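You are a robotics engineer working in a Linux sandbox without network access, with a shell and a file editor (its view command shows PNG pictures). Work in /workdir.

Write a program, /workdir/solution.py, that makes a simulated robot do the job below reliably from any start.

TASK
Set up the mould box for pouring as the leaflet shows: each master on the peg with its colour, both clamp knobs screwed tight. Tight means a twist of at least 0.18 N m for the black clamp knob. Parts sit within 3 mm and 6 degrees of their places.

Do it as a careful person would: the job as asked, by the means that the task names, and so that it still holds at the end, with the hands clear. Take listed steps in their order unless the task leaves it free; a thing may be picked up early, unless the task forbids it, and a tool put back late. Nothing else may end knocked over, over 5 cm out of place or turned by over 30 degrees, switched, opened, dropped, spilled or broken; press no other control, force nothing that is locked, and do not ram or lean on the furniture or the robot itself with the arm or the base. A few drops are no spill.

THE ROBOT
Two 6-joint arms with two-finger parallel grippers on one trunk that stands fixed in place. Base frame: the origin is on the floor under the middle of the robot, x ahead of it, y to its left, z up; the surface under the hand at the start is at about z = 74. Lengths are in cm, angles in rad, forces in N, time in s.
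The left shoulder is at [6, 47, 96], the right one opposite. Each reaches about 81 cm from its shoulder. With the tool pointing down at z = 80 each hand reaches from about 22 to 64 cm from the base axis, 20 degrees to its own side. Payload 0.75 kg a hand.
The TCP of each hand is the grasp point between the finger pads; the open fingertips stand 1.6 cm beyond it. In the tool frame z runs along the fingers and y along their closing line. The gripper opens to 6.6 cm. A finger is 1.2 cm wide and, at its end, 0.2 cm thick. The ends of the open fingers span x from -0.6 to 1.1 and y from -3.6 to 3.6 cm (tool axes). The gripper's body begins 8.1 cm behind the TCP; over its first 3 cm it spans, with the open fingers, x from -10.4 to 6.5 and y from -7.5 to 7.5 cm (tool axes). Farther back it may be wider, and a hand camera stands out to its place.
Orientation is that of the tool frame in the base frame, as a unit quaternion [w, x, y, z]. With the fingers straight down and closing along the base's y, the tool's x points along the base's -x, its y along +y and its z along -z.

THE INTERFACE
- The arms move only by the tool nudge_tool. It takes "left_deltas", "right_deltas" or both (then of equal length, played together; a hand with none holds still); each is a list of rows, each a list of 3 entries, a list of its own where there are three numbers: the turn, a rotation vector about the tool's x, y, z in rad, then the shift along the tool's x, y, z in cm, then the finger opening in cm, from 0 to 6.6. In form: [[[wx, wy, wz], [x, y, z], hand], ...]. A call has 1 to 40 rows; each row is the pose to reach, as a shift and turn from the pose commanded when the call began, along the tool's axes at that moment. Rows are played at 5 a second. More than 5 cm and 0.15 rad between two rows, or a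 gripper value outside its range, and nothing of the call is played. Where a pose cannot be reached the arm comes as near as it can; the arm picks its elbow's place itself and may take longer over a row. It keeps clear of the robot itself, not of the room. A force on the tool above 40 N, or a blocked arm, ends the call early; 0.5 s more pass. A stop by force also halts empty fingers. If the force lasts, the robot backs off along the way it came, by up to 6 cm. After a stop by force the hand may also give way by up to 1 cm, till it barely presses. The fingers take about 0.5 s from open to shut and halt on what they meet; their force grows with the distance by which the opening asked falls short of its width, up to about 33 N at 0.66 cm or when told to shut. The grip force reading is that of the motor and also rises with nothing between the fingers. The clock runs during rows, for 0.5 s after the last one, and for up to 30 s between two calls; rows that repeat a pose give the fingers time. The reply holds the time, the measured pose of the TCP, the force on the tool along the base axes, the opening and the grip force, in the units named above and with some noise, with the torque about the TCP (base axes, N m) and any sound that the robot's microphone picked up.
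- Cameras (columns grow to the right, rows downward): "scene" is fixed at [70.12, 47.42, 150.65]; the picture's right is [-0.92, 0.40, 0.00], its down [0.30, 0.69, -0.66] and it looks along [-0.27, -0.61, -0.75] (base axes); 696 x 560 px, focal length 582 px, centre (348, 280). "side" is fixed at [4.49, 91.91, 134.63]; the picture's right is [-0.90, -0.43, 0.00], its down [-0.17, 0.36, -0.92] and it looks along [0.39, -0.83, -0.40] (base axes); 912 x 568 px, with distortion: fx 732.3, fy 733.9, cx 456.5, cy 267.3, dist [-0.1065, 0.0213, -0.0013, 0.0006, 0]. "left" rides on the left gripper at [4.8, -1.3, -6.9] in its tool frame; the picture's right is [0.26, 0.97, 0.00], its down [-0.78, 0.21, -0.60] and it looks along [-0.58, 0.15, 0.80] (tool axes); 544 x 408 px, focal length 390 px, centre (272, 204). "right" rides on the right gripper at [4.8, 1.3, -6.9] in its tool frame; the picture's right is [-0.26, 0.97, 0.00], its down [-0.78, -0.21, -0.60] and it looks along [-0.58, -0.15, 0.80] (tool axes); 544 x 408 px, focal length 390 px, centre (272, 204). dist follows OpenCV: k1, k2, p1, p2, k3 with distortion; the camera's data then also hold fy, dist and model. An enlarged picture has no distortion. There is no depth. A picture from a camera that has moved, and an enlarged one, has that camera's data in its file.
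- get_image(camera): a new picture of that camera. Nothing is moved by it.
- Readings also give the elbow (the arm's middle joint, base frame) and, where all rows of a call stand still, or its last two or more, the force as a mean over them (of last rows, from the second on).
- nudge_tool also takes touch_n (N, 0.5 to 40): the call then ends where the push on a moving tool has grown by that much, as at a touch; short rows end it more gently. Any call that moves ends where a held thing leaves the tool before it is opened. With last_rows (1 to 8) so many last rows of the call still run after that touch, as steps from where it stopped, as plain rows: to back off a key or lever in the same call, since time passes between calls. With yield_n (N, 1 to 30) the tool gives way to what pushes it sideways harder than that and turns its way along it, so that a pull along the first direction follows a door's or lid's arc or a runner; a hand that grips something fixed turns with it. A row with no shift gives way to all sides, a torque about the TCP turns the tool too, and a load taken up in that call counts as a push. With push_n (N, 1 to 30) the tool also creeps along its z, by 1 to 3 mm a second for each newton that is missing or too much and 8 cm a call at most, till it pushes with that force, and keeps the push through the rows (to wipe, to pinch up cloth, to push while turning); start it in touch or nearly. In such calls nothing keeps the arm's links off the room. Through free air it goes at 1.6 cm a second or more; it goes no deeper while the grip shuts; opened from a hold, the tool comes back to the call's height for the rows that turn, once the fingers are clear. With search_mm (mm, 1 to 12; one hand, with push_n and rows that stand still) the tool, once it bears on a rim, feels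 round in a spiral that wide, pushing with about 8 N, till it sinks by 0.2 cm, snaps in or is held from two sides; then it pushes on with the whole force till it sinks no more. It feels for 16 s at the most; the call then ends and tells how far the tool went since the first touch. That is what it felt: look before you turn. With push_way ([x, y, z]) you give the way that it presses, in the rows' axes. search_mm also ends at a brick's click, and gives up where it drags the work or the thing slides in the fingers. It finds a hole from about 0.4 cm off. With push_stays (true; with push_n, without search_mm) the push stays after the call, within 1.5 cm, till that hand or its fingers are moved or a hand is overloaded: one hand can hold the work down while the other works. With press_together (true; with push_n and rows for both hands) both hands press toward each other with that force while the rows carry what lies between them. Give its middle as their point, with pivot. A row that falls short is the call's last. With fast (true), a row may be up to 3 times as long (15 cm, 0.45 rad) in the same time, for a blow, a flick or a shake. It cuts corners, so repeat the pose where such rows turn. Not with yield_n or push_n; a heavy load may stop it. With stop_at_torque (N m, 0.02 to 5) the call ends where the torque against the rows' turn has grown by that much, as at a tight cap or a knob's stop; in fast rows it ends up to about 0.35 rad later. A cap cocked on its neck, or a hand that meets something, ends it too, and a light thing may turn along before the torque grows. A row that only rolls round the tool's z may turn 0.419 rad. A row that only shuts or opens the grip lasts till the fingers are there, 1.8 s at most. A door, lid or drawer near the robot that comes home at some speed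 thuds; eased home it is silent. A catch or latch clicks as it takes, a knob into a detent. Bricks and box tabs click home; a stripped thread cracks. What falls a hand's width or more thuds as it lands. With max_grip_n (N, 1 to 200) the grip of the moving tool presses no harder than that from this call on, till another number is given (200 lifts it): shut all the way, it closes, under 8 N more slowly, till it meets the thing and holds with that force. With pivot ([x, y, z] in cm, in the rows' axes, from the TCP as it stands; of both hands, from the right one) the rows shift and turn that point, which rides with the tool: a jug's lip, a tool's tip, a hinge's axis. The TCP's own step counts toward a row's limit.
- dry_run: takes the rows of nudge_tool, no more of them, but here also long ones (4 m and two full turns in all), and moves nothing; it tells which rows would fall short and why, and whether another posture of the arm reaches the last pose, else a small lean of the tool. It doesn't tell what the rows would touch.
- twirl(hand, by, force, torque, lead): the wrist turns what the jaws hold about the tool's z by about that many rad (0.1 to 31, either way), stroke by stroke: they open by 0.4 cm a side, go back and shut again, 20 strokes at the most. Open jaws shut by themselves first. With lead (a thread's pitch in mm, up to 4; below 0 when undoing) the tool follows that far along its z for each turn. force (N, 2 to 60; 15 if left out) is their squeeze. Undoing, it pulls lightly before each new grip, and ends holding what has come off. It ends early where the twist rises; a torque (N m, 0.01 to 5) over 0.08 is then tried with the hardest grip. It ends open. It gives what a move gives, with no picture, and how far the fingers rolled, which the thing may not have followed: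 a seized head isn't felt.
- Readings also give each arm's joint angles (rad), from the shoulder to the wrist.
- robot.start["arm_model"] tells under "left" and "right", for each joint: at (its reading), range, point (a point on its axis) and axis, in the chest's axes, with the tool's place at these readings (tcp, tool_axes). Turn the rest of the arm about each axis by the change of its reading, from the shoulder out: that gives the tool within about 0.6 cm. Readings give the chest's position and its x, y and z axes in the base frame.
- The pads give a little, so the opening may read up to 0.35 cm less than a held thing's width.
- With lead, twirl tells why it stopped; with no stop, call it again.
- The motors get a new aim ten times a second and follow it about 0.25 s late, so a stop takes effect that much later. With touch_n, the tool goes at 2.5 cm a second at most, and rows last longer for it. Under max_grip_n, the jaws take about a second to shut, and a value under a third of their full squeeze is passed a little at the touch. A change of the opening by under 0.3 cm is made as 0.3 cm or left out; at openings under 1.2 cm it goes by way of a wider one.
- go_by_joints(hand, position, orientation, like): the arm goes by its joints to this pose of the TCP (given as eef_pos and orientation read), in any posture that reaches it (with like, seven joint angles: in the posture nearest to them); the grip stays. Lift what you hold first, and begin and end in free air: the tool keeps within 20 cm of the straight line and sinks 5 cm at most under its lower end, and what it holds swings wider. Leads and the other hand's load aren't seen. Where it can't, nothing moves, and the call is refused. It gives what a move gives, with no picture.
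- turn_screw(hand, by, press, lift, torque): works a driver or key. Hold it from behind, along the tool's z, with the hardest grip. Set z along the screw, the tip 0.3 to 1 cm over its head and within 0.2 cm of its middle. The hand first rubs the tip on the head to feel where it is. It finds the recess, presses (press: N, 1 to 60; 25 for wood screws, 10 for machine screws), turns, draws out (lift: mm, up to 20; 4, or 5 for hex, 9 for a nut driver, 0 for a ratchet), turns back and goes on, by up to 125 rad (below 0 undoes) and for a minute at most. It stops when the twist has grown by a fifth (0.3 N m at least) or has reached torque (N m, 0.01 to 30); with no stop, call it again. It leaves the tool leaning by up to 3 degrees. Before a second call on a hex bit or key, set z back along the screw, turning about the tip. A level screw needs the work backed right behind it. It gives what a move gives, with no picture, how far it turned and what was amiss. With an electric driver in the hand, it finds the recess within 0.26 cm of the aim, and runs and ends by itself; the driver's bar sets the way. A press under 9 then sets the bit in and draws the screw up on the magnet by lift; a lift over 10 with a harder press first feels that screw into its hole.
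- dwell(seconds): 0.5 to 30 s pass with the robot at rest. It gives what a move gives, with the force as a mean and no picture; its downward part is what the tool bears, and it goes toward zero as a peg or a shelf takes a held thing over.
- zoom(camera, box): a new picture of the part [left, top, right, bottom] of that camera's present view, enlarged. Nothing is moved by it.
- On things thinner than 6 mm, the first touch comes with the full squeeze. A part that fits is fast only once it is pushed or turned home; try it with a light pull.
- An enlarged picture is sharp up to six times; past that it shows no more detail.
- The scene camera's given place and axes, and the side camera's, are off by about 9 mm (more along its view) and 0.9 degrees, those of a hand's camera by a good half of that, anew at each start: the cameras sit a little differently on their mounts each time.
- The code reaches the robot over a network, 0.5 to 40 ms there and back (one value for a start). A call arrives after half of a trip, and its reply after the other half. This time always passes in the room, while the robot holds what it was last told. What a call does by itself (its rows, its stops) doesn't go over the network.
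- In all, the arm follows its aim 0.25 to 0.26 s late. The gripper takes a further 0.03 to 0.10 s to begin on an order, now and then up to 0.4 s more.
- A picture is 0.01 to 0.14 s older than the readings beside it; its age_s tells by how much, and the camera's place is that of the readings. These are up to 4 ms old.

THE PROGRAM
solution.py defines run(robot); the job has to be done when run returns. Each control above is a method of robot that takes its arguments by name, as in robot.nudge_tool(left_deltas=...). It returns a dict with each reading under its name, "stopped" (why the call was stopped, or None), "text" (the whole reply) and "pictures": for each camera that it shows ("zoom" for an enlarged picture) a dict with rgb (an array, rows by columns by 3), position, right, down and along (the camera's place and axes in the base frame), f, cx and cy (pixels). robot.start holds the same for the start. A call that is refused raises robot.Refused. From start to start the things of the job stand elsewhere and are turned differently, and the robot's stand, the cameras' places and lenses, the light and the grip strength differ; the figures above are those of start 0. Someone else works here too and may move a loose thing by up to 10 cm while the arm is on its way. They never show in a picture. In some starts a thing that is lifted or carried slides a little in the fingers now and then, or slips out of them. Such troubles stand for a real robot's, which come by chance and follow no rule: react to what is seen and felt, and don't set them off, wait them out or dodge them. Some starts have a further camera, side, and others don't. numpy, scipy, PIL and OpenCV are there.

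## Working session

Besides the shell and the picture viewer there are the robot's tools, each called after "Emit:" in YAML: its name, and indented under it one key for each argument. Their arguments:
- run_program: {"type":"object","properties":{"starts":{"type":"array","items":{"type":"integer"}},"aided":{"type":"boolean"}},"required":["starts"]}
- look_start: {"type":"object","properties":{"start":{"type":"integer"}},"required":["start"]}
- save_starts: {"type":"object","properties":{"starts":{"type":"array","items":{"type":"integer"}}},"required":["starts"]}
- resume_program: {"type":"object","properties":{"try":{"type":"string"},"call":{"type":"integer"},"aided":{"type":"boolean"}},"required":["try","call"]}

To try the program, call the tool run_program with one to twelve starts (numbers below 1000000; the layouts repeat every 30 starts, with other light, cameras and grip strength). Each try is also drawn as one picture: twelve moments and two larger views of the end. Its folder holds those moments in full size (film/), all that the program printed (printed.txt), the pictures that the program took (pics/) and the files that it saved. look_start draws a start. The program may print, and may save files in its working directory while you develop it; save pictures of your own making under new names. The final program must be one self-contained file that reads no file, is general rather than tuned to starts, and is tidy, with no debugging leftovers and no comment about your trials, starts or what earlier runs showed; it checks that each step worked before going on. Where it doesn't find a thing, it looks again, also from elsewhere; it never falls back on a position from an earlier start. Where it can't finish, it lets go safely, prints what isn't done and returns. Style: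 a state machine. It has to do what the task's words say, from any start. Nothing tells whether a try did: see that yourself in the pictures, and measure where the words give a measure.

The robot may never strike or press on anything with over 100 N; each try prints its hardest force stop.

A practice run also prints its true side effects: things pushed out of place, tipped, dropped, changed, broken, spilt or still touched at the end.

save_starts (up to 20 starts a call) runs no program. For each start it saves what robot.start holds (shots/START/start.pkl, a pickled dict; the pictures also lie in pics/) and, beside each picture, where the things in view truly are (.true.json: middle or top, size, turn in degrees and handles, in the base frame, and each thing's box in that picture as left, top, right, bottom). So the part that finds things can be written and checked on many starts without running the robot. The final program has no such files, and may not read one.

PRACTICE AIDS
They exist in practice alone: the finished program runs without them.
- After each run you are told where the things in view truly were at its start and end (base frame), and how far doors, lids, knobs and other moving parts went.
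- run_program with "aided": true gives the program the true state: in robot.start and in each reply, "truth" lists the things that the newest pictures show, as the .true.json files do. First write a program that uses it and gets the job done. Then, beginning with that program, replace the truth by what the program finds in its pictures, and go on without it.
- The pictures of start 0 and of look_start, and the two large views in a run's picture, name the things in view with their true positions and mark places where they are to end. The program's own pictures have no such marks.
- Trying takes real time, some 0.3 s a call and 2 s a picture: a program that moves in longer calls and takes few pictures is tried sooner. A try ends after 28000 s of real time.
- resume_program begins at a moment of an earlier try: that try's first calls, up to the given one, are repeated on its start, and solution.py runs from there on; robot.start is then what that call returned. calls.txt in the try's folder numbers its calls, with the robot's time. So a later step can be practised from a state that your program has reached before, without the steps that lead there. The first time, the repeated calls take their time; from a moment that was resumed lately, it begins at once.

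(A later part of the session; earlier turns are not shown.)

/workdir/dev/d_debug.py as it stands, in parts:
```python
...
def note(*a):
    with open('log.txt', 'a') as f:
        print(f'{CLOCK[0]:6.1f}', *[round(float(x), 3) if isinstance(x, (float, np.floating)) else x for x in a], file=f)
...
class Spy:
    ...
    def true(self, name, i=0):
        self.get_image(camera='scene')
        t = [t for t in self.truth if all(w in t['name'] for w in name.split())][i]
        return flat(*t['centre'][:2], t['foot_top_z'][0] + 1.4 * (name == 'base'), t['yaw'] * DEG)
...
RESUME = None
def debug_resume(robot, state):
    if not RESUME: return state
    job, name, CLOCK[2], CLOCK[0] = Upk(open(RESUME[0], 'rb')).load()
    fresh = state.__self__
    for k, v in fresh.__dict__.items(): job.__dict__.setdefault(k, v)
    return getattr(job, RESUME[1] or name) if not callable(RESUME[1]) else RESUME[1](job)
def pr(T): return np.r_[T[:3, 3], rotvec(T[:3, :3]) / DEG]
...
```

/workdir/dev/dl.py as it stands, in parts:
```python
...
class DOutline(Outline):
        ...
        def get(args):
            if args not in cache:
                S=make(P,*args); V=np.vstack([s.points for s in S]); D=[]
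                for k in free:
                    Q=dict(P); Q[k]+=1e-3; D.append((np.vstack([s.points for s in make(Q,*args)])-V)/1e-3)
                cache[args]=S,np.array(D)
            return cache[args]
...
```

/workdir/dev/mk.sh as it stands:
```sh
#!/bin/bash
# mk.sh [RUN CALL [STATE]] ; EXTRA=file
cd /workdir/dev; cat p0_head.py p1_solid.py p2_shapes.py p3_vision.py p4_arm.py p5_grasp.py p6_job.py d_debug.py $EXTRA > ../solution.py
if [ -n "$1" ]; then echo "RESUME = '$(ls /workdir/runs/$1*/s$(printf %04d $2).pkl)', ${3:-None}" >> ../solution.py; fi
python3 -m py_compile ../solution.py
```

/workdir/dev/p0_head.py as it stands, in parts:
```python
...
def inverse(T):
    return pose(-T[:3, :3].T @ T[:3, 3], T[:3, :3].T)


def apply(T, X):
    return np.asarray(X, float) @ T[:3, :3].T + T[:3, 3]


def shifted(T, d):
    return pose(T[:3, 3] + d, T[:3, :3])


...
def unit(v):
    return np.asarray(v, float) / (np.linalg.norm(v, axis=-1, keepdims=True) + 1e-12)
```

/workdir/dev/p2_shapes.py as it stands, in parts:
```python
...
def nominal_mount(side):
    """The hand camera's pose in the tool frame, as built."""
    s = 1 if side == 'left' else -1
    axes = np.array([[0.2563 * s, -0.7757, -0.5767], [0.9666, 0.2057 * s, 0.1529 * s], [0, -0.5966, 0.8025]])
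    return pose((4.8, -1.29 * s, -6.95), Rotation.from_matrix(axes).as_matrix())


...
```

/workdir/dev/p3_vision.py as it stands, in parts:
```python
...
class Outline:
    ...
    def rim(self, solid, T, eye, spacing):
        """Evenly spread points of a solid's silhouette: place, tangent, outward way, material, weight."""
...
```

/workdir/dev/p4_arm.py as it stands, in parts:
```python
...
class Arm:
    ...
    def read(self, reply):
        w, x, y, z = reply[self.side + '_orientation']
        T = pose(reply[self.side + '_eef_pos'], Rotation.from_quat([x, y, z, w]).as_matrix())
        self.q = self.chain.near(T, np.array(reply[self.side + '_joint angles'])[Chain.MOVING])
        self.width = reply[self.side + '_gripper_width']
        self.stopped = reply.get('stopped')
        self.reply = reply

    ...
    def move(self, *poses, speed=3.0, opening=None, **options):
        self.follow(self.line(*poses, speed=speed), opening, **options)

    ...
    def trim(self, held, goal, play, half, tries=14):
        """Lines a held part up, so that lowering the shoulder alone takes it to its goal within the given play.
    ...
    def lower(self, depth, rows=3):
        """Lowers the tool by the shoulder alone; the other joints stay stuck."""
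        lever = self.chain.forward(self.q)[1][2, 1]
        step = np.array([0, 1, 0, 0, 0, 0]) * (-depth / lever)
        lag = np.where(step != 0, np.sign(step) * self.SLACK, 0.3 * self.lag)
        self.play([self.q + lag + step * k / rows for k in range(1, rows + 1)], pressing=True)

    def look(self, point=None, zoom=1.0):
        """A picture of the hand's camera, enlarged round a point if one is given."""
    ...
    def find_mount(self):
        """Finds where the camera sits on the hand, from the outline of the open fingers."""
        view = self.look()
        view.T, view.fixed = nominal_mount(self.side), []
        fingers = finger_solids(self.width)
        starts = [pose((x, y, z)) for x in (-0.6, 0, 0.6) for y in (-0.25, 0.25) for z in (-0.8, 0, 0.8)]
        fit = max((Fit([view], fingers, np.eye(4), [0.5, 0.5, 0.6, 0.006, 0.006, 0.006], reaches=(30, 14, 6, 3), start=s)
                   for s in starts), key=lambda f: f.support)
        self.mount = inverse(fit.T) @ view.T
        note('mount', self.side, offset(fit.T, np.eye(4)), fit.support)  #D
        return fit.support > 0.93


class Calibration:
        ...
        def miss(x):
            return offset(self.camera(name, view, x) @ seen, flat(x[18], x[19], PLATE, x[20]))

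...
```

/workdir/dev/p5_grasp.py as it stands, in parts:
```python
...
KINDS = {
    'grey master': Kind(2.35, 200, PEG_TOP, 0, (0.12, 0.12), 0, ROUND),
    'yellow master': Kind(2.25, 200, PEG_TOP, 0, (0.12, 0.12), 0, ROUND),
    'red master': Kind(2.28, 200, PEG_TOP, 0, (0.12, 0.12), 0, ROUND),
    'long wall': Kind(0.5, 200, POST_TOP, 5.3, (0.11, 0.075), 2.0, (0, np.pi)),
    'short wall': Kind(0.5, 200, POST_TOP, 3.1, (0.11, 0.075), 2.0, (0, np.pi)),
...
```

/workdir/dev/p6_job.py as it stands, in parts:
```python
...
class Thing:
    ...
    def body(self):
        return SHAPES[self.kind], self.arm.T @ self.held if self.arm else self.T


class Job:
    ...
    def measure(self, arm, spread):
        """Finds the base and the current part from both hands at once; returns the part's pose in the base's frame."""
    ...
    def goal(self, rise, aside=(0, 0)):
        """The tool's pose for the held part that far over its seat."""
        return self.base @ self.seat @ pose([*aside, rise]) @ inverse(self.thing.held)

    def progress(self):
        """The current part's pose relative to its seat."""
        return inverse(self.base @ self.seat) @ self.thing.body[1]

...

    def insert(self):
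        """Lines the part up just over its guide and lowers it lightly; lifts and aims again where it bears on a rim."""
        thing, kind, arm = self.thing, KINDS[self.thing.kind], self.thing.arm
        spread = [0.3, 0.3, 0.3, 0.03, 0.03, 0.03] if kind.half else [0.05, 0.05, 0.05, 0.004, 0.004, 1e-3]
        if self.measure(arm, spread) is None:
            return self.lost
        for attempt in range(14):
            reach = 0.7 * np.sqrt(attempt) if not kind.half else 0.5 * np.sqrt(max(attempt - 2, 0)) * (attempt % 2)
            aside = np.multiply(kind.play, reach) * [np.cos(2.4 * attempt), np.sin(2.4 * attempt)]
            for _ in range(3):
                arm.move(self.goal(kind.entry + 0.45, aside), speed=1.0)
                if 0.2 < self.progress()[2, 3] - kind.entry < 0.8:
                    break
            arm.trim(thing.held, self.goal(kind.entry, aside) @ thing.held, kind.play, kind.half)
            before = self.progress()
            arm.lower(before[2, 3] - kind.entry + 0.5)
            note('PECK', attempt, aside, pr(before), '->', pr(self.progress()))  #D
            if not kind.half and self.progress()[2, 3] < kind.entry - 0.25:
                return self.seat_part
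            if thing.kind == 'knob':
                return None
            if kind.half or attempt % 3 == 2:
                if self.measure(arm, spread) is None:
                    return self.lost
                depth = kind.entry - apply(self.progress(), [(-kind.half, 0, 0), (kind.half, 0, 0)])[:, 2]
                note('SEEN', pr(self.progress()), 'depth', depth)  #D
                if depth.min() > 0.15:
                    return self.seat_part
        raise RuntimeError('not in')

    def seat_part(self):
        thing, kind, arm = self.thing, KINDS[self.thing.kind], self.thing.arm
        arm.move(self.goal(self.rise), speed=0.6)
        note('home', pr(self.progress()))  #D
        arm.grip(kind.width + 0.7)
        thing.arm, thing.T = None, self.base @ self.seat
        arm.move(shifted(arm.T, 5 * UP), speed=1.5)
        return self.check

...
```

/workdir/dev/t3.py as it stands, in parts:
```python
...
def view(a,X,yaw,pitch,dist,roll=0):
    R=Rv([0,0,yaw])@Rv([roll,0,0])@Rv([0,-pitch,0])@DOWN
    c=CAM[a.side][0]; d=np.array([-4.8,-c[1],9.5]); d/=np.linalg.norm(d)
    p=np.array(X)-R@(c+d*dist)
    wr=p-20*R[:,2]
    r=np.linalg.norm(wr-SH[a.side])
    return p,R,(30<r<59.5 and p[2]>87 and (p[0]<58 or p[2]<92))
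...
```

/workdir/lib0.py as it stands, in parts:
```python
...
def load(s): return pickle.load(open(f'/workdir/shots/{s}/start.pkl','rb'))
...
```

View /workdir/start0/pics/000_scene.png

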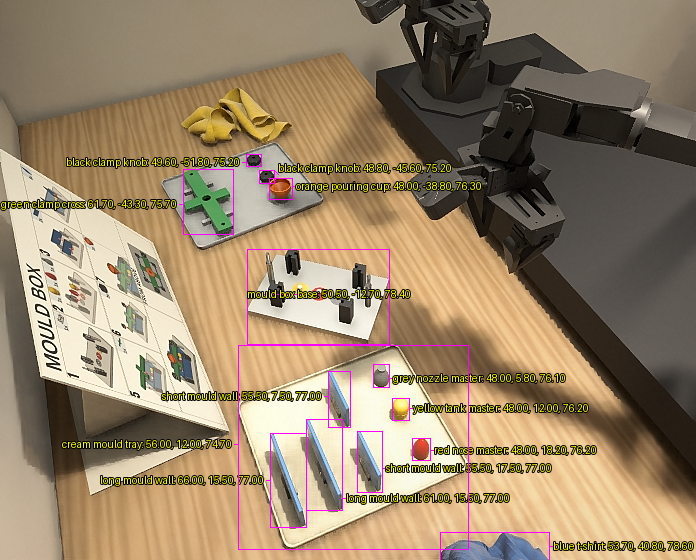

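```bash
cd /workdir/dev; ./mk.sh 017 68; ls ../runs/017_start2/s*.pkl; /workdir/l 017 | tail -40
```

```text
../runs/017_start2/s0000.pkl
../runs/017_start2/s0004.pkl
../runs/017_start2/s0005.pkl
../runs/017_start2/s0023.pkl
../runs/017_start2/s0039.pkl
../runs/017_start2/s0054.pkl
../runs/017_start2/s0068.pkl
../runs/017_start2/s0069.pkl
../runs/017_start2/s0079.pkl
../runs/017_start2/s0083.pkl
../runs/017_start2/s0145.pkl
 123.2 == carry call 79 cpu 10 v15
 123.2 seat [-3.42 0. 0. -0. -0. -90.] 0.0
 135.1 == insert call 83 cpu 10 v15
 135.1 base 0.824 545 [0.06 0.06 -0.11 -0.26 -0.65 -0.18]
 135.1 measure near base 0.892 396 [-0.01 -0.13 0.23 -0.22 0.31 0.25] grey master 0.527 91 [0.11 -0.1 0.1 -0.76 -0.52 -0.]
 138.0 trim 2 [0. 0. 0. 0.06 -0.07 0.]
 139.2 peck [-0.15 -0.13 1.55 -0.43 0.41 -0.17] -> [-0.04 -0.06 0.9 -0.31 0.18 -0.11]
 139.2 base 0.815 504 [0.02 0.13 -0.23 0.3 -0.32 -0.26]
 139.2 measure near base 0.843 362 [-0.02 -0.11 0.24 -0.42 0.13 0.15] grey master 0.578 90 [0.13 -0.05 0.09 -0.14 -0.59 0.]
 139.2 seen [-0.07 -0.2 0.98 -0.71 0.13 -0.01] depth [-0.06 -0.06]
 141.9 trim 2 [0. 0. 0. -0.02 0.05 0.]
 143.0 peck [-0.1 -0.06 1.19 -0.13 0.37 -0.12] -> [-0.07 -0.07 1.07 -0.13 0.37 -0.11]
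 143.0 base 0.815 507 [0.01 0.09 -0.21 0.38 -0.13 -0.17]
 143.0 measure near base 0.832 376 [-0.01 -0.12 0.24 -0.46 0.15 0.19] grey master 0.596 89 [0.05 -0.06 -0.05 0.44 -0.9 0.]
 143.0 seen [-0.09 -0.13 0.99 -0.96 -0.29 -0.15] depth [-0.07 -0.07]
 147.3 trim 2 [0. 0. 0. -0.07 0.04 0.]
 148.4 peck [-0.11 -0.05 1.21 -0.19 0.31 -0.04] -> [-0.17 -0.08 1.14 -0.34 0.52 -0.05]
 148.4 base 0.806 509 [0.01 0.13 -0.24 0.47 -0.13 -0.18]
 148.4 measure near base 0.879 402 [0.01 -0.1 0.22 -0.4 0.19 0.35] grey master 0.67 94 [0.01 -0.02 -0.16 0.61 -1.38 0.]
 148.4 seen [-0.23 -0.08 1. -1.67 -0.26 -0.25] depth [-0.08 -0.08]
 150.4 trim 1 [0. 0. 0. -0. 0.05 0.]
 151.6 peck [-0.18 -0.13 1.48 -0.73 0.47 -0.49] -> [-0. -0.03 0.98 -0.46 0.03 -0.55]
 151.6 base 0.818 516 [0.01 0.12 -0.24 0.42 -0.2 -0.36]
 151.6 measure near base 0.886 420 [-0.04 -0.11 0.23 -0.28 0.24 0.06] grey master 0.612 85 [0.04 -0.06 0.01 -0.03 0.02 0.]
 151.6 seen [-0.04 -0.11 1.01 -0.51 0.19 -0.24] depth [-0.09 -0.09]
 155.2 trim 3 [0. 0. 0. 0.06 -0.08 0.]
 156.4 peck [-0.05 -0.06 1.22 -0.18 0.46 -0.01] -> [0.09 -0.1 0.94 0.12 -0.07 0.13]
 156.4 base 0.817 519 [0.03 0.11 -0.23 0.33 -0.19 -0.03]
 156.4 measure near base 0.71 445 [-0.03 -0.12 0.22 -0.28 0.31 -0.18] grey master 0.549 91 [0.03 -0.07 0.05 -0.38 0.22 -0.]
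 156.4 seen [0.04 -0.13 1. 0.15 0.37 0.34] depth [-0.08 -0.08]
 165.0 trim 9 [0. 0. 0. -0.34 -0.63 0.]
 166.1 peck [-0.33 -0.09 1.75 -0.35 0.79 -0.05] -> [-0.16 -0.03 1.2 -0.32 0.31 -0.23]
 166.1 base 0.809 517 [0.01 0.12 -0.22 0.29 -0.34 0.19]
 166.1 measure near base 0.895 409 [-0.01 -0.13 0.21 -0.4 0.17 0.12] grey master 0.576 92 [-0.02 -0.02 -0.14 0.54 -0.56 -0.]
 166.1 seen [-0.19 -0. 1.06 -0.6 -0.4 -0.54] depth [-0.14 -0.14]
 174.6 trim 9 [0. 0. 0. -0.02 0.14 0.]
 175.8 peck [-0.22 -0.15 1.69 -0.69 0.39 -0.38] -> [0.04 0.04 1.04 -0.05 -0.23 -0.45]
 175.8 base 0.823 523 [0.01 0.13 -0.22 0.4 -0.15 -0.12]
 175.8 measure near base 0.866 424 [-0.02 -0.12 0.25 -0.37 0.2 0.01] grey master 0.489 88 [0.01 -0.05 0.01 -0.15 0.4 0.]
 175.8 == lost call 145 cpu 14 v39
```

Emit:
resume_program:
  try: "017_start2"
  call: 68
  aided: true

```text
start 2: the program crashed; ended at 111 s after 0 calls; force stops 0; side effects: none; picture: runs/019_start2/film.png
truly, at the start (base frame, cm): mould box base middle [48.6, -13.5, 78.4], turned -166.0 degrees; grey nozzle master middle [48.0, 5.8, 76.1], turned -90.0 degrees; red nose master middle [48.0, 18.2, 76.2], turned -90.0 degrees; yellow tank master middle [48.0, 12.0, 76.2], turned -90.0 degrees; long mould wall middle [66.0, 15.5, 77.0], turned -90.0 degrees; short mould wall middle [55.5, 17.5, 77.0], turned -90.0 degrees; long mould wall middle [61.0, 15.5, 77.0], turned -90.0 degrees; short mould wall middle [55.5, 7.5, 77.0], turned -90.0 degrees; green clamp cross middle [61.0, -42.8, 75.7], turned -89.0 degrees; orange pouring cup middle [48.0, -37.0, 76.3], turned -89.0 degrees; black clamp knob middle [48.0, -43.8, 75.2], turned -89.0 degrees; black clamp knob middle [48.1, -50.0, 75.2], turned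 -89.0 degrees; grey mould tray middle [54.0, -42.9, 74.8], turned -89.0 degrees; cream mould tray middle [56.0, 12.0, 74.7], turned -90.0 degrees
truly, at the end (base frame, cm): mould box base middle [29.3, -0.3, 78.4], turned 170.0 degrees; grey nozzle master middle [48.0, 5.8, 76.1], turned -90.0 degrees; red nose master middle [48.0, 18.2, 76.2], turned -90.0 degrees; yellow tank master middle [48.0, 12.0, 76.2], turned -90.0 degrees; long mould wall middle [66.0, 15.5, 77.0], turned -90.0 degrees; short mould wall middle [55.5, 17.5, 77.0], turned -90.0 degrees; long mould wall middle [61.0, 15.5, 77.0], turned -90.0 degrees; short mould wall middle [55.5, 7.5, 77.0], turned -90.0 degrees; green clamp cross middle [61.0, -42.8, 75.7], turned -89.0 degrees; orange pouring cup middle [48.0, -37.0, 76.3], turned -89.0 degrees; black clamp knob middle [48.0, -43.8, 75.2], turned -89.0 degrees; black clamp knob middle [48.1, -50.0, 75.2], turned -89.0 degrees; blue t-shirt middle [53.7, 40.8, 78.6], its own corners (two of the hem, then the upper outer ends) [[54.3, 43.5, 78.6], [44.5, 39.6, 74.1], [52.2, 43.3, 74.1], [60.3, 29.2, 74.1]], the middle of its top edge [52.7, 37.7, 74.7], 12% lying open; grey mould tray middle [54.0, -42.9, 74.8], turned -89.0 degrees; cream mould tray middle [56.0, 12.0, 74.7], turned -90.0 degrees
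Traceback (most recent call last):
  File "solution.py", line 1213, in run
    state = Job(robot).prepare
            ~~~^^^^^^^
  File "solution.py", line 849, in __init__
    self.arms = {side: Arm(robot, side) for side in ('left', 'right')}
                       ~~~^^^^^^^^^^^^^
  File "solution.py", line 509, in __init__
    lens = robot.start['pictures'][side]
           ~~~~~~~~~~~~~~~~~~~~~~~^^^^^^
KeyError: 'left'
```

```bash
cd /workdir/dev; python3 - <<'E'
s=open('p4_arm.py').read()
s=s.replace("""        lens = robot.start['pictures'][side]
        self.frame, self.focal = np.array(lens['rgb'].shape[1::-1]), lens['f']
""","""        self.frame = self.focal = None
""")
s=s.replace("""        view = self.look()
        view.T, view.fixed = nominal_mount(self.side), []
""","""        view = self.look()
        self.frame, self.focal = view.size, view.f
        view.T, view.fixed = nominal_mount(self.side), []
""")
open('p4_arm.py','w').write(s)
s=open('d_debug.py').read()
s=s.replace("""    return getattr(job, RESUME[1]""","""    for arm in job.arms.values():
        if getattr(arm, 'frame', None) is None:
            v = arm.look(); arm.frame, arm.focal = v.size, v.f
    return getattr(job, RESUME[1]""")
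open('d_debug.py','w').write(s)
E
./mk.sh 017 68
```

```text
(no output)
```

Emit:
resume_program:
  try: "017_start2"
  call: 68
  aided: true

```text
start 2: the program crashed; ended at 178 s after 80 calls; force stops 0; side effects: mb bell is still touched; picture: runs/020_start2/film.png
truly, at the start (base frame, cm): mould box base middle [48.6, -13.5, 78.4], turned -166.0 degrees; grey nozzle master middle [48.0, 5.8, 76.1], turned -90.0 degrees; red nose master middle [48.0, 18.2, 76.2], turned -90.0 degrees; yellow tank master middle [48.0, 12.0, 76.2], turned -90.0 degrees; long mould wall middle [66.0, 15.5, 77.0], turned -90.0 degrees; short mould wall middle [55.5, 17.5, 77.0], turned -90.0 degrees; long mould wall middle [61.0, 15.5, 77.0], turned -90.0 degrees; short mould wall middle [55.5, 7.5, 77.0], turned -90.0 degrees; green clamp cross middle [61.0, -42.8, 75.7], turned -89.0 degrees; orange pouring cup middle [48.0, -37.0, 76.3], turned -89.0 degrees; black clamp knob middle [48.0, -43.8, 75.2], turned -89.0 degrees; black clamp knob middle [48.1, -50.0, 75.2], turned -89.0 degrees; grey mould tray middle [54.0, -42.9, 74.8], turned -89.0 degrees; cream mould tray middle [56.0, 12.0, 74.7], turned -90.0 degrees
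truly, at the end (base frame, cm): mould box base middle [29.3, -0.3, 78.4], turned 170.0 degrees; grey nozzle master middle [33.3, -0.9, 78.0], turned -55.0 degrees; red nose master middle [48.0, 18.2, 76.2], turned -90.0 degrees; yellow tank master middle [48.0, 12.0, 76.2], turned -90.0 degrees; long mould wall middle [66.0, 15.5, 77.0], turned -90.0 degrees; short mould wall middle [55.5, 17.5, 77.0], turned -90.0 degrees; long mould wall middle [61.0, 15.5, 77.0], turned -90.0 degrees; short mould wall middle [55.5, 7.5, 77.0], turned -90.0 degrees; green clamp cross middle [61.0, -42.8, 75.7], turned -89.0 degrees; orange pouring cup middle [48.0, -37.0, 76.3], turned -89.0 degrees; black clamp knob middle [48.0, -43.8, 75.2], turned -89.0 degrees; black clamp knob middle [48.1, -50.0, 75.2], turned -89.0 degrees; cream mould tray middle [56.0, 12.0, 74.7], turned -90.0 degrees; grey mould tray middle [54.0, -42.9, 74.8], turned -89.0 degrees
Traceback (most recent call last):
  File "solution.py", line 1217, in run
    state = state()
  File "solution.py", line 1190, in insert
    raise RuntimeError('not in')
RuntimeError: not in
```

```bash
cd /workdir; ./l 020
```

```text
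 110.7 == find_part call 68 cpu 1 v1
 110.7 == pick call 69 cpu 1 v1
 110.7 plan grey master left tip [0.05 -0.05 0.61] way [0.15 -0.15 -0.98] lean [0. 0. 0.] 54.766
 110.7 watch [5, 21, 14, 24, 15, 23, 31, 15, 21, 8, 22]
 116.9 see grey master 0.951 81 [0.34 0.19 0.14 0.24 0.37 0.]
 118.2 see grey master 0.827 110 [-0.07 0.04 0.14 0.46 -0.12 0.]
 121.0 at grasp [-0.01 0.16 -0.13 0.19 0.1 0.05]
 121.9 width 2.22
 124.2 width 2.22
 124.2 in hand 0.903 103 [-0.02 0.02 -0.2 0.15 0.04 0.]
 124.2 == carry call 80 cpu 3 v3
 124.2 seat [-3.42 0. 0. -0. -0. -135.] 0.0
 128.6 == insert call 83 cpu 3 v3
 128.6 base 0.928 626 [0.08 0.09 -0.13 0.05 -0.56 -0.03]
 128.6 measure near base 0.984 398 [-0.05 -0.01 0.17 0.16 0.23 0.1] grey master 0.68 103 [0.05 0.02 -0.11 0.07 -0.02 0.]
 132.3 trim 3 [-0.05 -0.22 0. 0.]
 133.4 PECK 0 [0. 0.] [-0.01 -0.11 1.32 -0.22 -0.44 -0.49] -> [0.02 -0.11 1.13 0.13 -0.56 -0.59]
 134.9 trim 1 [-0.41 -0.39 0. 0.]
 136.1 PECK 1 [-0.06 0.06] [-0.02 0.07 1.02 0.2 -0.17 0.33] -> [-0.11 0.1 0.91 0.28 -0.09 0.22]
 138.4 trim 2 [-0.27 -0.24 0. 0.]
 139.5 PECK 2 [0.01 -0.12] [0.02 -0.28 1.47 0.16 0.21 0.25] -> [0.02 -0.29 1.11 0.25 0.13 0.28]
 139.5 base 0.905 584 [0.09 0.02 -0.15 -0.07 -0.15 0.]
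 139.5 measure near base 0.945 354 [-0.08 -0.02 0.23 -0.19 0.11 -0.04] grey master 0.59 100 [0.03 0. 0.03 0.07 0.09 0.]
 139.5 SEEN [0.04 -0.3 1.06 0.59 0.04 0.32] depth [-0.14 -0.14]
 142.3 trim 2 [-0.04 -0.51 0. 0.]
 143.4 PECK 3 [0.09 0.12] [0.06 -0.04 1.54 -0.31 0.21 0.16] -> [0.09 0.05 1.08 0.05 0.07 -0.02]
 146.5 trim 2 [0.46 -0.35 0. 0.]
 147.6 PECK 4 [-0.17 -0.03] [-0.25 -0.19 1.5 -0.09 0.07 -0.08] -> [-0.3 -0.18 1.05 -0.03 0.15 0.06]
 149.8 trim 2 [0.09 -0.43 0. 0.]
 150.9 PECK 5 [0.16 -0.1] [0.12 -0.22 1.43 -0.57 -0.18 -0.18] -> [0.12 -0.1 1.07 -0.26 -0.13 0.09]
 150.9 base 0.902 597 [0.06 0.03 -0.27 0.18 -0.11 0.05]
 150.9 measure near base 0.954 353 [-0.06 -0.07 0.27 -0.13 0.06 -0.05] grey master 0.557 97 [0.04 -0.05 0.02 0.13 0.09 0.]
 150.9 SEEN [0.15 -0.13 1.09 -0.11 -0.07 0.09] depth [-0.17 -0.17]
 152.2 trim 0 [0.3 -0.51 0. 0.]
 153.3 PECK 6 [-0.05 0.2] [-0.12 0.07 1.45 -0.26 0.2 0.19] -> [-0.18 0.23 0.88 0.22 0.24 0.13]
 154.8 trim 1 [-0.39 -0.35 0. 0.]
 155.9 PECK 7 [-0.1 -0.2] [-0.09 -0.36 1.52 0.01 0.03 0.16] -> [-0.09 -0.25 1.09 0.36 -0.11 -0.02]
 158.1 trim 2 [0.16 0.04 0. 0.]
 159.2 PECK 8 [0.22 0.08] [0.17 -0.18 1.69 -1. 0.16 -0.19] -> [0.15 -0.14 1.1 -0.68 0.19 -0.15]
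 159.2 base 0.906 605 [0.07 0.05 -0.27 0.08 -0.07 0.02]
 159.2 measure near base 0.953 356 [-0.05 -0.02 0.25 -0.08 0.02 -0.05] grey master 0.567 97 [0.02 0.01 0.01 0.09 0.06 0.]
 159.2 SEEN [0.14 -0.16 1.13 -0.55 0.23 -0.12] depth [-0.21 -0.21]
 161.3 trim 1 [0.25 -0.46 0. 0.]
 162.4 PECK 9 [-0.23 0.1] [-0.28 0.06 1.17 -0.23 0.16 0.14] -> [-0.32 0.07 0.96 -0.08 0.19 0.38]
 166.1 trim 4 [0.18 0.54 0. 0.]
 167.2 PECK 10 [0.11 -0.24] [0.06 -0.55 1.65 -0.6 0.33 0.16] -> [0.08 -0.32 1.13 0.15 0.18 0.22]
 168.7 trim 1 [0.47 -0.22 0. 0.]
 169.8 PECK 11 [0.08 0.27] [0.01 0.17 1.26 -0.52 -0.24 -0.06] -> [0.02 0.21 1.13 -0.45 -0.16 -0.05]
 169.8 base 0.908 610 [0.05 0.04 -0.22 0.14 -0.01 0.1]
 169.8 measure near base 0.975 346 [-0.08 -0.08 0.21 -0.06 0.24 -0.04] grey master 0.519 106 [0.04 -0.03 -0.02 0.11 0.06 0.]
 169.8 SEEN [0.08 0.19 1.12 -0.52 -0.31 -0.11] depth [-0.2 -0.2]
 172.6 trim 1 [0.44 -0.05 0. 0.]
 173.7 PECK 12 [-0.25 -0.15] [-0.35 -0.43 1.79 -0.61 0.16 -0.1] -> [-0.33 -0.44 1.18 -0.09 0.05 -0.27]
 176.6 trim 3 [0.24 -0.28 0. 0.]
 177.7 PECK 13 [0.3 -0.06] [0.25 -0.12 1.19 0.3 0.01 -0.34] -> [0.25 -0.11 1.18 0.3 0.01 -0.34]
```

```bash
cd /workdir; ls runs/020_start2/ | tr '\n' ' '; ./v 020 2 800 5 6 8 9
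```

```text
calls.txt film film.png lags.pkl log.txt pics printed.txt s0068.pkl s0069.pkl s0080.pkl s0083.pkl solution.py v001_grey_master.jpg v001_grey_master.pkl v002_grey_master.jpg v002_grey_master.pkl v003_base.jpg v003_base.pkl v004_far.jpg v004_far.pkl v005_near.jpg v005_near.pkl v006_base.jpg v006_base.pkl v007_far.jpg v007_far.pkl v008_near.jpg v008_near.pkl v009_base.jpg v009_base.pkl v010_far.jpg v010_far.pkl v011_near.jpg v011_near.pkl v012_base.jpg v012_base.pkl v013_far.jpg v013_far.pkl v014_near.jpg v014_near.pkl v015_base.jpg v015_base.pkl v016_far.jpg v016_far.pkl v017_near.jpg v017_near.pkl 
```

View /workdir/pics/a.png

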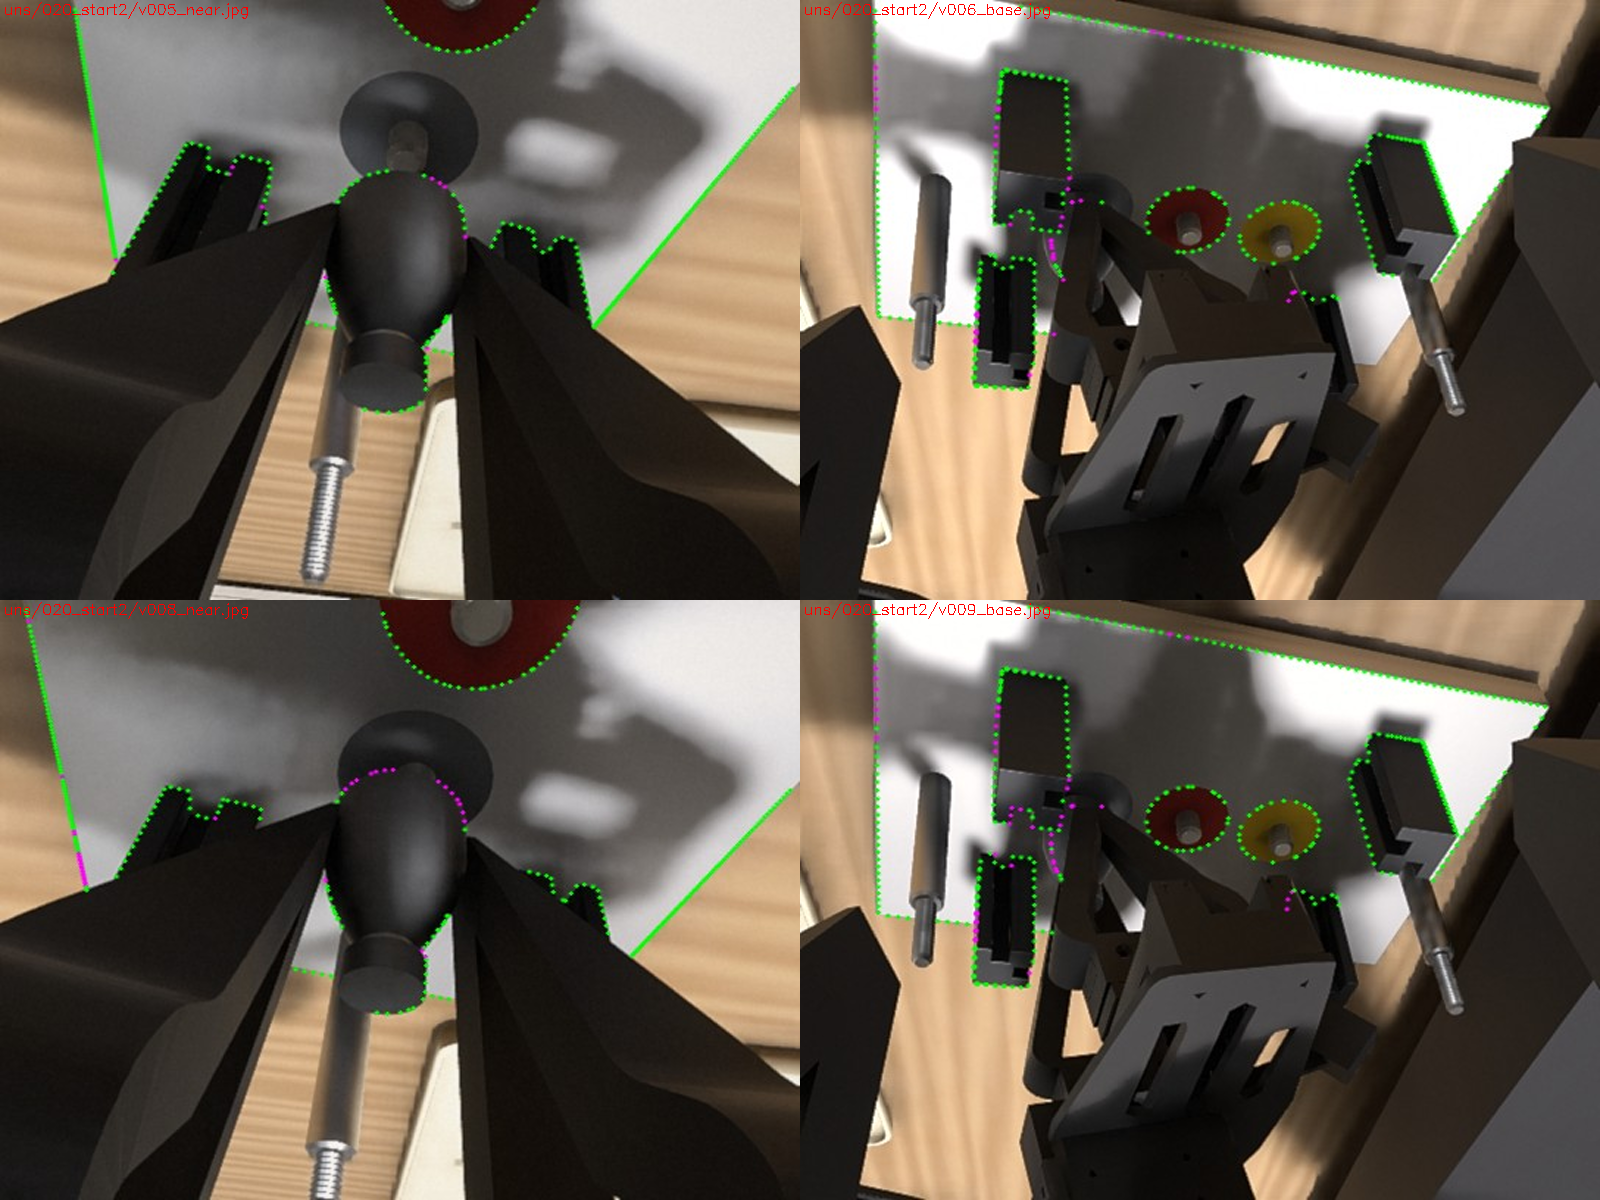

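```bash
cd /workdir; python3 - <<'E'
import json,glob
seen=set()
for f in sorted(glob.glob('shots/2/pics/*.true.json')):
    d=json.load(open(f))
    for t in (d if isinstance(d,list) else d.get('things',d)):
        if t['name'] not in seen:
            seen.add(t['name']); print(t)
E
cat dev/dn.py; ls dev
```

```text
{'name': 'mould box base', 'centre': [48.6, -13.5, 78.4], 'size': [20.6, 13.2, 8.8], 'yaw': -166.0, 'tilt': 0, 'foot_top_z': [74.0, 82.8], 'box': [0, 71, 126, 245]}
{'name': 'grey nozzle master', 'centre': [48.0, 5.8, 76.1], 'size': [2.4, 2.4, 3.5], 'yaw': -90.0, 'tilt': 0, 'foot_top_z': [74.4, 77.9], 'box': [209, 190, 231, 221]}
{'name': 'red nose master', 'centre': [48.0, 18.2, 76.2], 'size': [2.3, 2.3, 3.6], 'yaw': -90.0, 'tilt': 0, 'foot_top_z': [74.4, 78.0], 'box': [313, 213, 333, 241]}
{'name': 'yellow tank master', 'centre': [48.0, 12.0, 76.2], 'size': [2.3, 2.3, 3.6], 'yaw': -90.0, 'tilt': 0, 'foot_top_z': [74.4, 77.9], 'box': [262, 204, 283, 233]}
{'name': 'long mould wall', 'centre': [66.0, 15.5, 77.0], 'size': [10.9, 0.5, 5.2], 'yaw': -90.0, 'tilt': 0, 'foot_top_z': [74.4, 79.6], 'box': [224, 309, 304, 354]}
{'name': 'short mould wall', 'centre': [55.5, 17.5, 77.0], 'size': [6.5, 0.5, 5.2], 'yaw': -90.0, 'tilt': 0, 'foot_top_z': [74.4, 79.6], 'box': [274, 260, 328, 300]}
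{'name': 'green clamp cross', 'centre': [61.0, -42.8, 75.7], 'size': [19.4, 8.8, 0.8], 'yaw': -89.0, 'tilt': 0, 'foot_top_z': [75.3, 76.1]}
{'name': 'orange pouring cup', 'centre': [48.0, -37.0, 76.3], 'size': [4.2, 4.2, 3.6], 'yaw': -89.0, 'tilt': 0, 'foot_top_z': [74.5, 78.1]}
{'name': 'black clamp knob', 'centre': [48.0, -43.8, 75.2], 'size': [2.9, 2.9, 1.6], 'yaw': -89.0, 'tilt': 0, 'foot_top_z': [74.4, 76.0]}
{'name': 'grey mould tray', 'centre': [54.0, -42.9, 74.8], 'size': [22.0, 26.0, 1.6], 'yaw': -89.0, 'tilt': 0, 'foot_top_z': [74.0, 75.6]}
{'name': 'cream mould tray', 'centre': [56.0, 12.0, 74.7], 'size': [22.0, 26.0, 1.4], 'yaw': -90.0, 'tilt': 0, 'foot_top_z': [74.0, 75.4], 'box': [162, 154, 373, 340]}
import sys,pickle,glob,time
sys.path.insert(0,'/workdir/dev')
for f in ('p0_head','p1_solid','p2_shapes','p3_vision','p4_arm','p5_grasp','p6_job'): exec(open(f'/workdir/dev/{f}.py').read())
_s=open('/workdir/dev/dl.py').read(); exec(_s[_s.index('from mont'):])
def note(*a): print(*a)
def pr(T): return np.r_[T[:3, 3], rotvec(T[:3, :3]) / DEG]
def po(A, B): return offset(A, B) * [1, 1, 1, 57.3, 57.3, 57.3]
def carried(S,T): return [Solid(MATERIALS[s.material],apply(T,s.points),s.weight) for s in S]
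def lv(f):
    d=ld(f); v=View.__new__(View); v.__dict__.update(d['view']); v.rgb=d['rgb'].astype(np.float32)
    v.fixed=[([Solid(MATERIALS[m],p,w) for m,p,w in S],T) for S,T in d['fixed']]; v.poses=d['poses']; v.extra=d['extra']; return v
basefits.pkl
bf2.pkl
common.py
d_debug.py
dl.py
dn.py
f1.py
f10.py
f11.py
f12.py
f13.py
f14.py
f2.py
f3.py
f4.py
f5.py
f6.py
f7.py
f8.py
f9.py
g1.py
g2.py
g3.py
g4.py
g5.py
g6.py
lf.pkl
meas0.py
mk.sh
mont.py
p0_head.py
p1_solid.py
p2_fingers.py
p2_shapes.py
p3_vision.py
p4_arm.py
p4_chain.py
p5_grasp.py
p6_job.py
plot.py
shapes2.pkl
shapes2.py
shapes_par.py
t1.py
t10.py
t2.py
t3.py
t4.py
t5.py
t6.py
t7.py
t8.py
t9.py
tc.py
```

```bash
cd /workdir/dev; python3 - <<'E'
s=open('p6_job.py').read()
a=s.index("    def insert(self):"); b=s.index("    def seat_part(self):")
s=s[:a]+'''    def insert(self):
        """Lines the part up just over its guide and lowers it lightly; lifts and aims again where it bears on a rim."""
        thing, kind, arm = self.thing, KINDS[self.thing.kind], self.thing.arm
        spread = np.diag(np.square([0.3, 0.3, 0.3, 0.03, 0.03, 0.03] if kind.half else [0.1, 0.1, 0.1, 0.004, 0.004, 1e-3]))
        if self.measure(arm, spread) is None:
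            return self.lost
        for attempt in range(14):
            reach = 0.7 * np.sqrt(max(attempt - 1, 0)) if not kind.half else 0.5 * np.sqrt(max(attempt - 2, 0)) * (attempt % 2)
            aside = np.multiply(kind.play, reach) * [np.cos(2.4 * attempt), np.sin(2.4 * attempt)]
            for _ in range(3):
                arm.move(self.goal(kind.entry + 0.5, aside), speed=1.0)
                if 0.25 < self.progress()[2, 3] - kind.entry < 0.9:
                    break
            arm.trim(thing.held, self.goal(kind.entry, aside) @ thing.held, kind.play, kind.half)
            before = self.progress()
            arm.lower(before[2, 3] - kind.entry + 1.0, 4)
            note('PECK', attempt, aside, pr(before), '->', pr(self.progress()), arm.reply[arm.side + '_force'])  #D
            if not kind.half and self.progress()[2, 3] < kind.entry - 0.45:
                return self.seat_part
            if thing.kind == 'knob':
                return None
            if kind.half or attempt % 3 == 0:
                if self.measure(arm, spread) is None:
                    return self.lost
                depth = kind.entry - apply(self.progress(), [(-kind.half, 0, 0), (kind.half, 0, 0)])[:, 2]
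                note('SEEN', pr(self.progress()), 'depth', depth, 'true', ROBOT.miss(thing.kind, self.seat))  #D
                if depth.min() > 0.45:
                    return self.seat_part
                if not kind.half and attempt == 0:
                    # The height at which the part bears tells its distance from the camera better than its outline does.
                    ray = unit(thing.body[1][:3, 3] - (arm.T @ arm.mount)[:3, 3])
                    thing.held = inverse(arm.T) @ shifted(thing.body[1], ray * np.clip(depth[0], -0.4, 0.2) / ray[2])
                    spread[:3, :3] = 0.01 * (np.eye(3) - 0.999 * np.outer(ray, ray))
        raise RuntimeError('not in')

'''+s[b:]
open('p6_job.py','w').write(s)
E
./mk.sh 020 83; cat ../runs/020_start2/calls.txt | sed -n '80,88p' | cut -c1-150
```

```text
80 124.2 s get_image
81 125.3 s nudge_tool
82 127.5 s nudge_tool
83 128.6 s nudge_tool
84 128.6 s zoom
85 128.7 s get_image
86 130.1 s nudge_tool
87 130.8 s nudge_tool
88 131.6 s nudge_tool
```

Emit:
resume_program:
  try: "020_start2"
  call: 83
  aided: true

```text
start 2: the program ran to its end; ended at 447 s after 307 calls; force stops 0; side effects: mb knob1 is still touched; mb knob1 does not stay where it was left; picture: runs/021_start2/film.png
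truly, at the start (base frame, cm): mould box base middle [48.6, -13.5, 78.4], turned -166.0 degrees; grey nozzle master middle [48.0, 5.8, 76.1], turned -90.0 degrees; red nose master middle [48.0, 18.2, 76.2], turned -90.0 degrees; yellow tank master middle [48.0, 12.0, 76.2], turned -90.0 degrees; long mould wall middle [66.0, 15.5, 77.0], turned -90.0 degrees; short mould wall middle [55.5, 17.5, 77.0], turned -90.0 degrees; long mould wall middle [61.0, 15.5, 77.0], turned -90.0 degrees; short mould wall middle [55.5, 7.5, 77.0], turned -90.0 degrees; green clamp cross middle [61.0, -42.8, 75.7], turned -89.0 degrees; orange pouring cup middle [48.0, -37.0, 76.3], turned -89.0 degrees; black clamp knob middle [48.0, -43.8, 75.2], turned -89.0 degrees; black clamp knob middle [48.1, -50.0, 75.2], turned -89.0 degrees; grey mould tray middle [54.0, -42.9, 74.8], turned -89.0 degrees; cream mould tray middle [56.0, 12.0, 74.7], turned -90.0 degrees
truly, at the end (base frame, cm): mould box base middle [29.4, -0.3, 78.4], turned 170.0 degrees; grey nozzle master middle [32.7, -0.9, 77.1], turned -55.0 degrees; red nose master middle [29.4, -0.3, 77.2], turned -100.0 degrees; yellow tank master middle [26.0, 0.3, 77.2], turned -165.0 degrees; long mould wall middle [30.1, 3.4, 78.0], turned 170.0 degrees; short mould wall middle [35.3, -1.3, 78.0], turned -100.0 degrees; long mould wall middle [28.7, -4.0, 78.0], turned -10.0 degrees; short mould wall middle [23.5, 0.7, 78.0], turned -100.0 degrees; green clamp cross middle [29.4, -0.3, 81.0], turned -10.0 degrees; black clamp knob middle [21.1, 1.2, 82.8], turned -70.0 degrees; black clamp knob middle [37.7, -1.6, 83.5], turned -10.0 degrees; cream mould tray middle [56.6, 12.1, 74.7], turned -90.0 degrees; blue t-shirt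 middle [53.7, 40.8, 78.6], its own corners (two of the hem, then the upper outer ends) [[54.3, 43.5, 78.6], [44.5, 39.6, 74.1], [52.2, 43.3, 74.1], [60.3, 29.2, 74.1]], the middle of its top edge [52.7, 37.7, 74.7], 12% lying open; mould leaflet middle [82.7, -9.5, 87.3], turned -90.0 degrees
```

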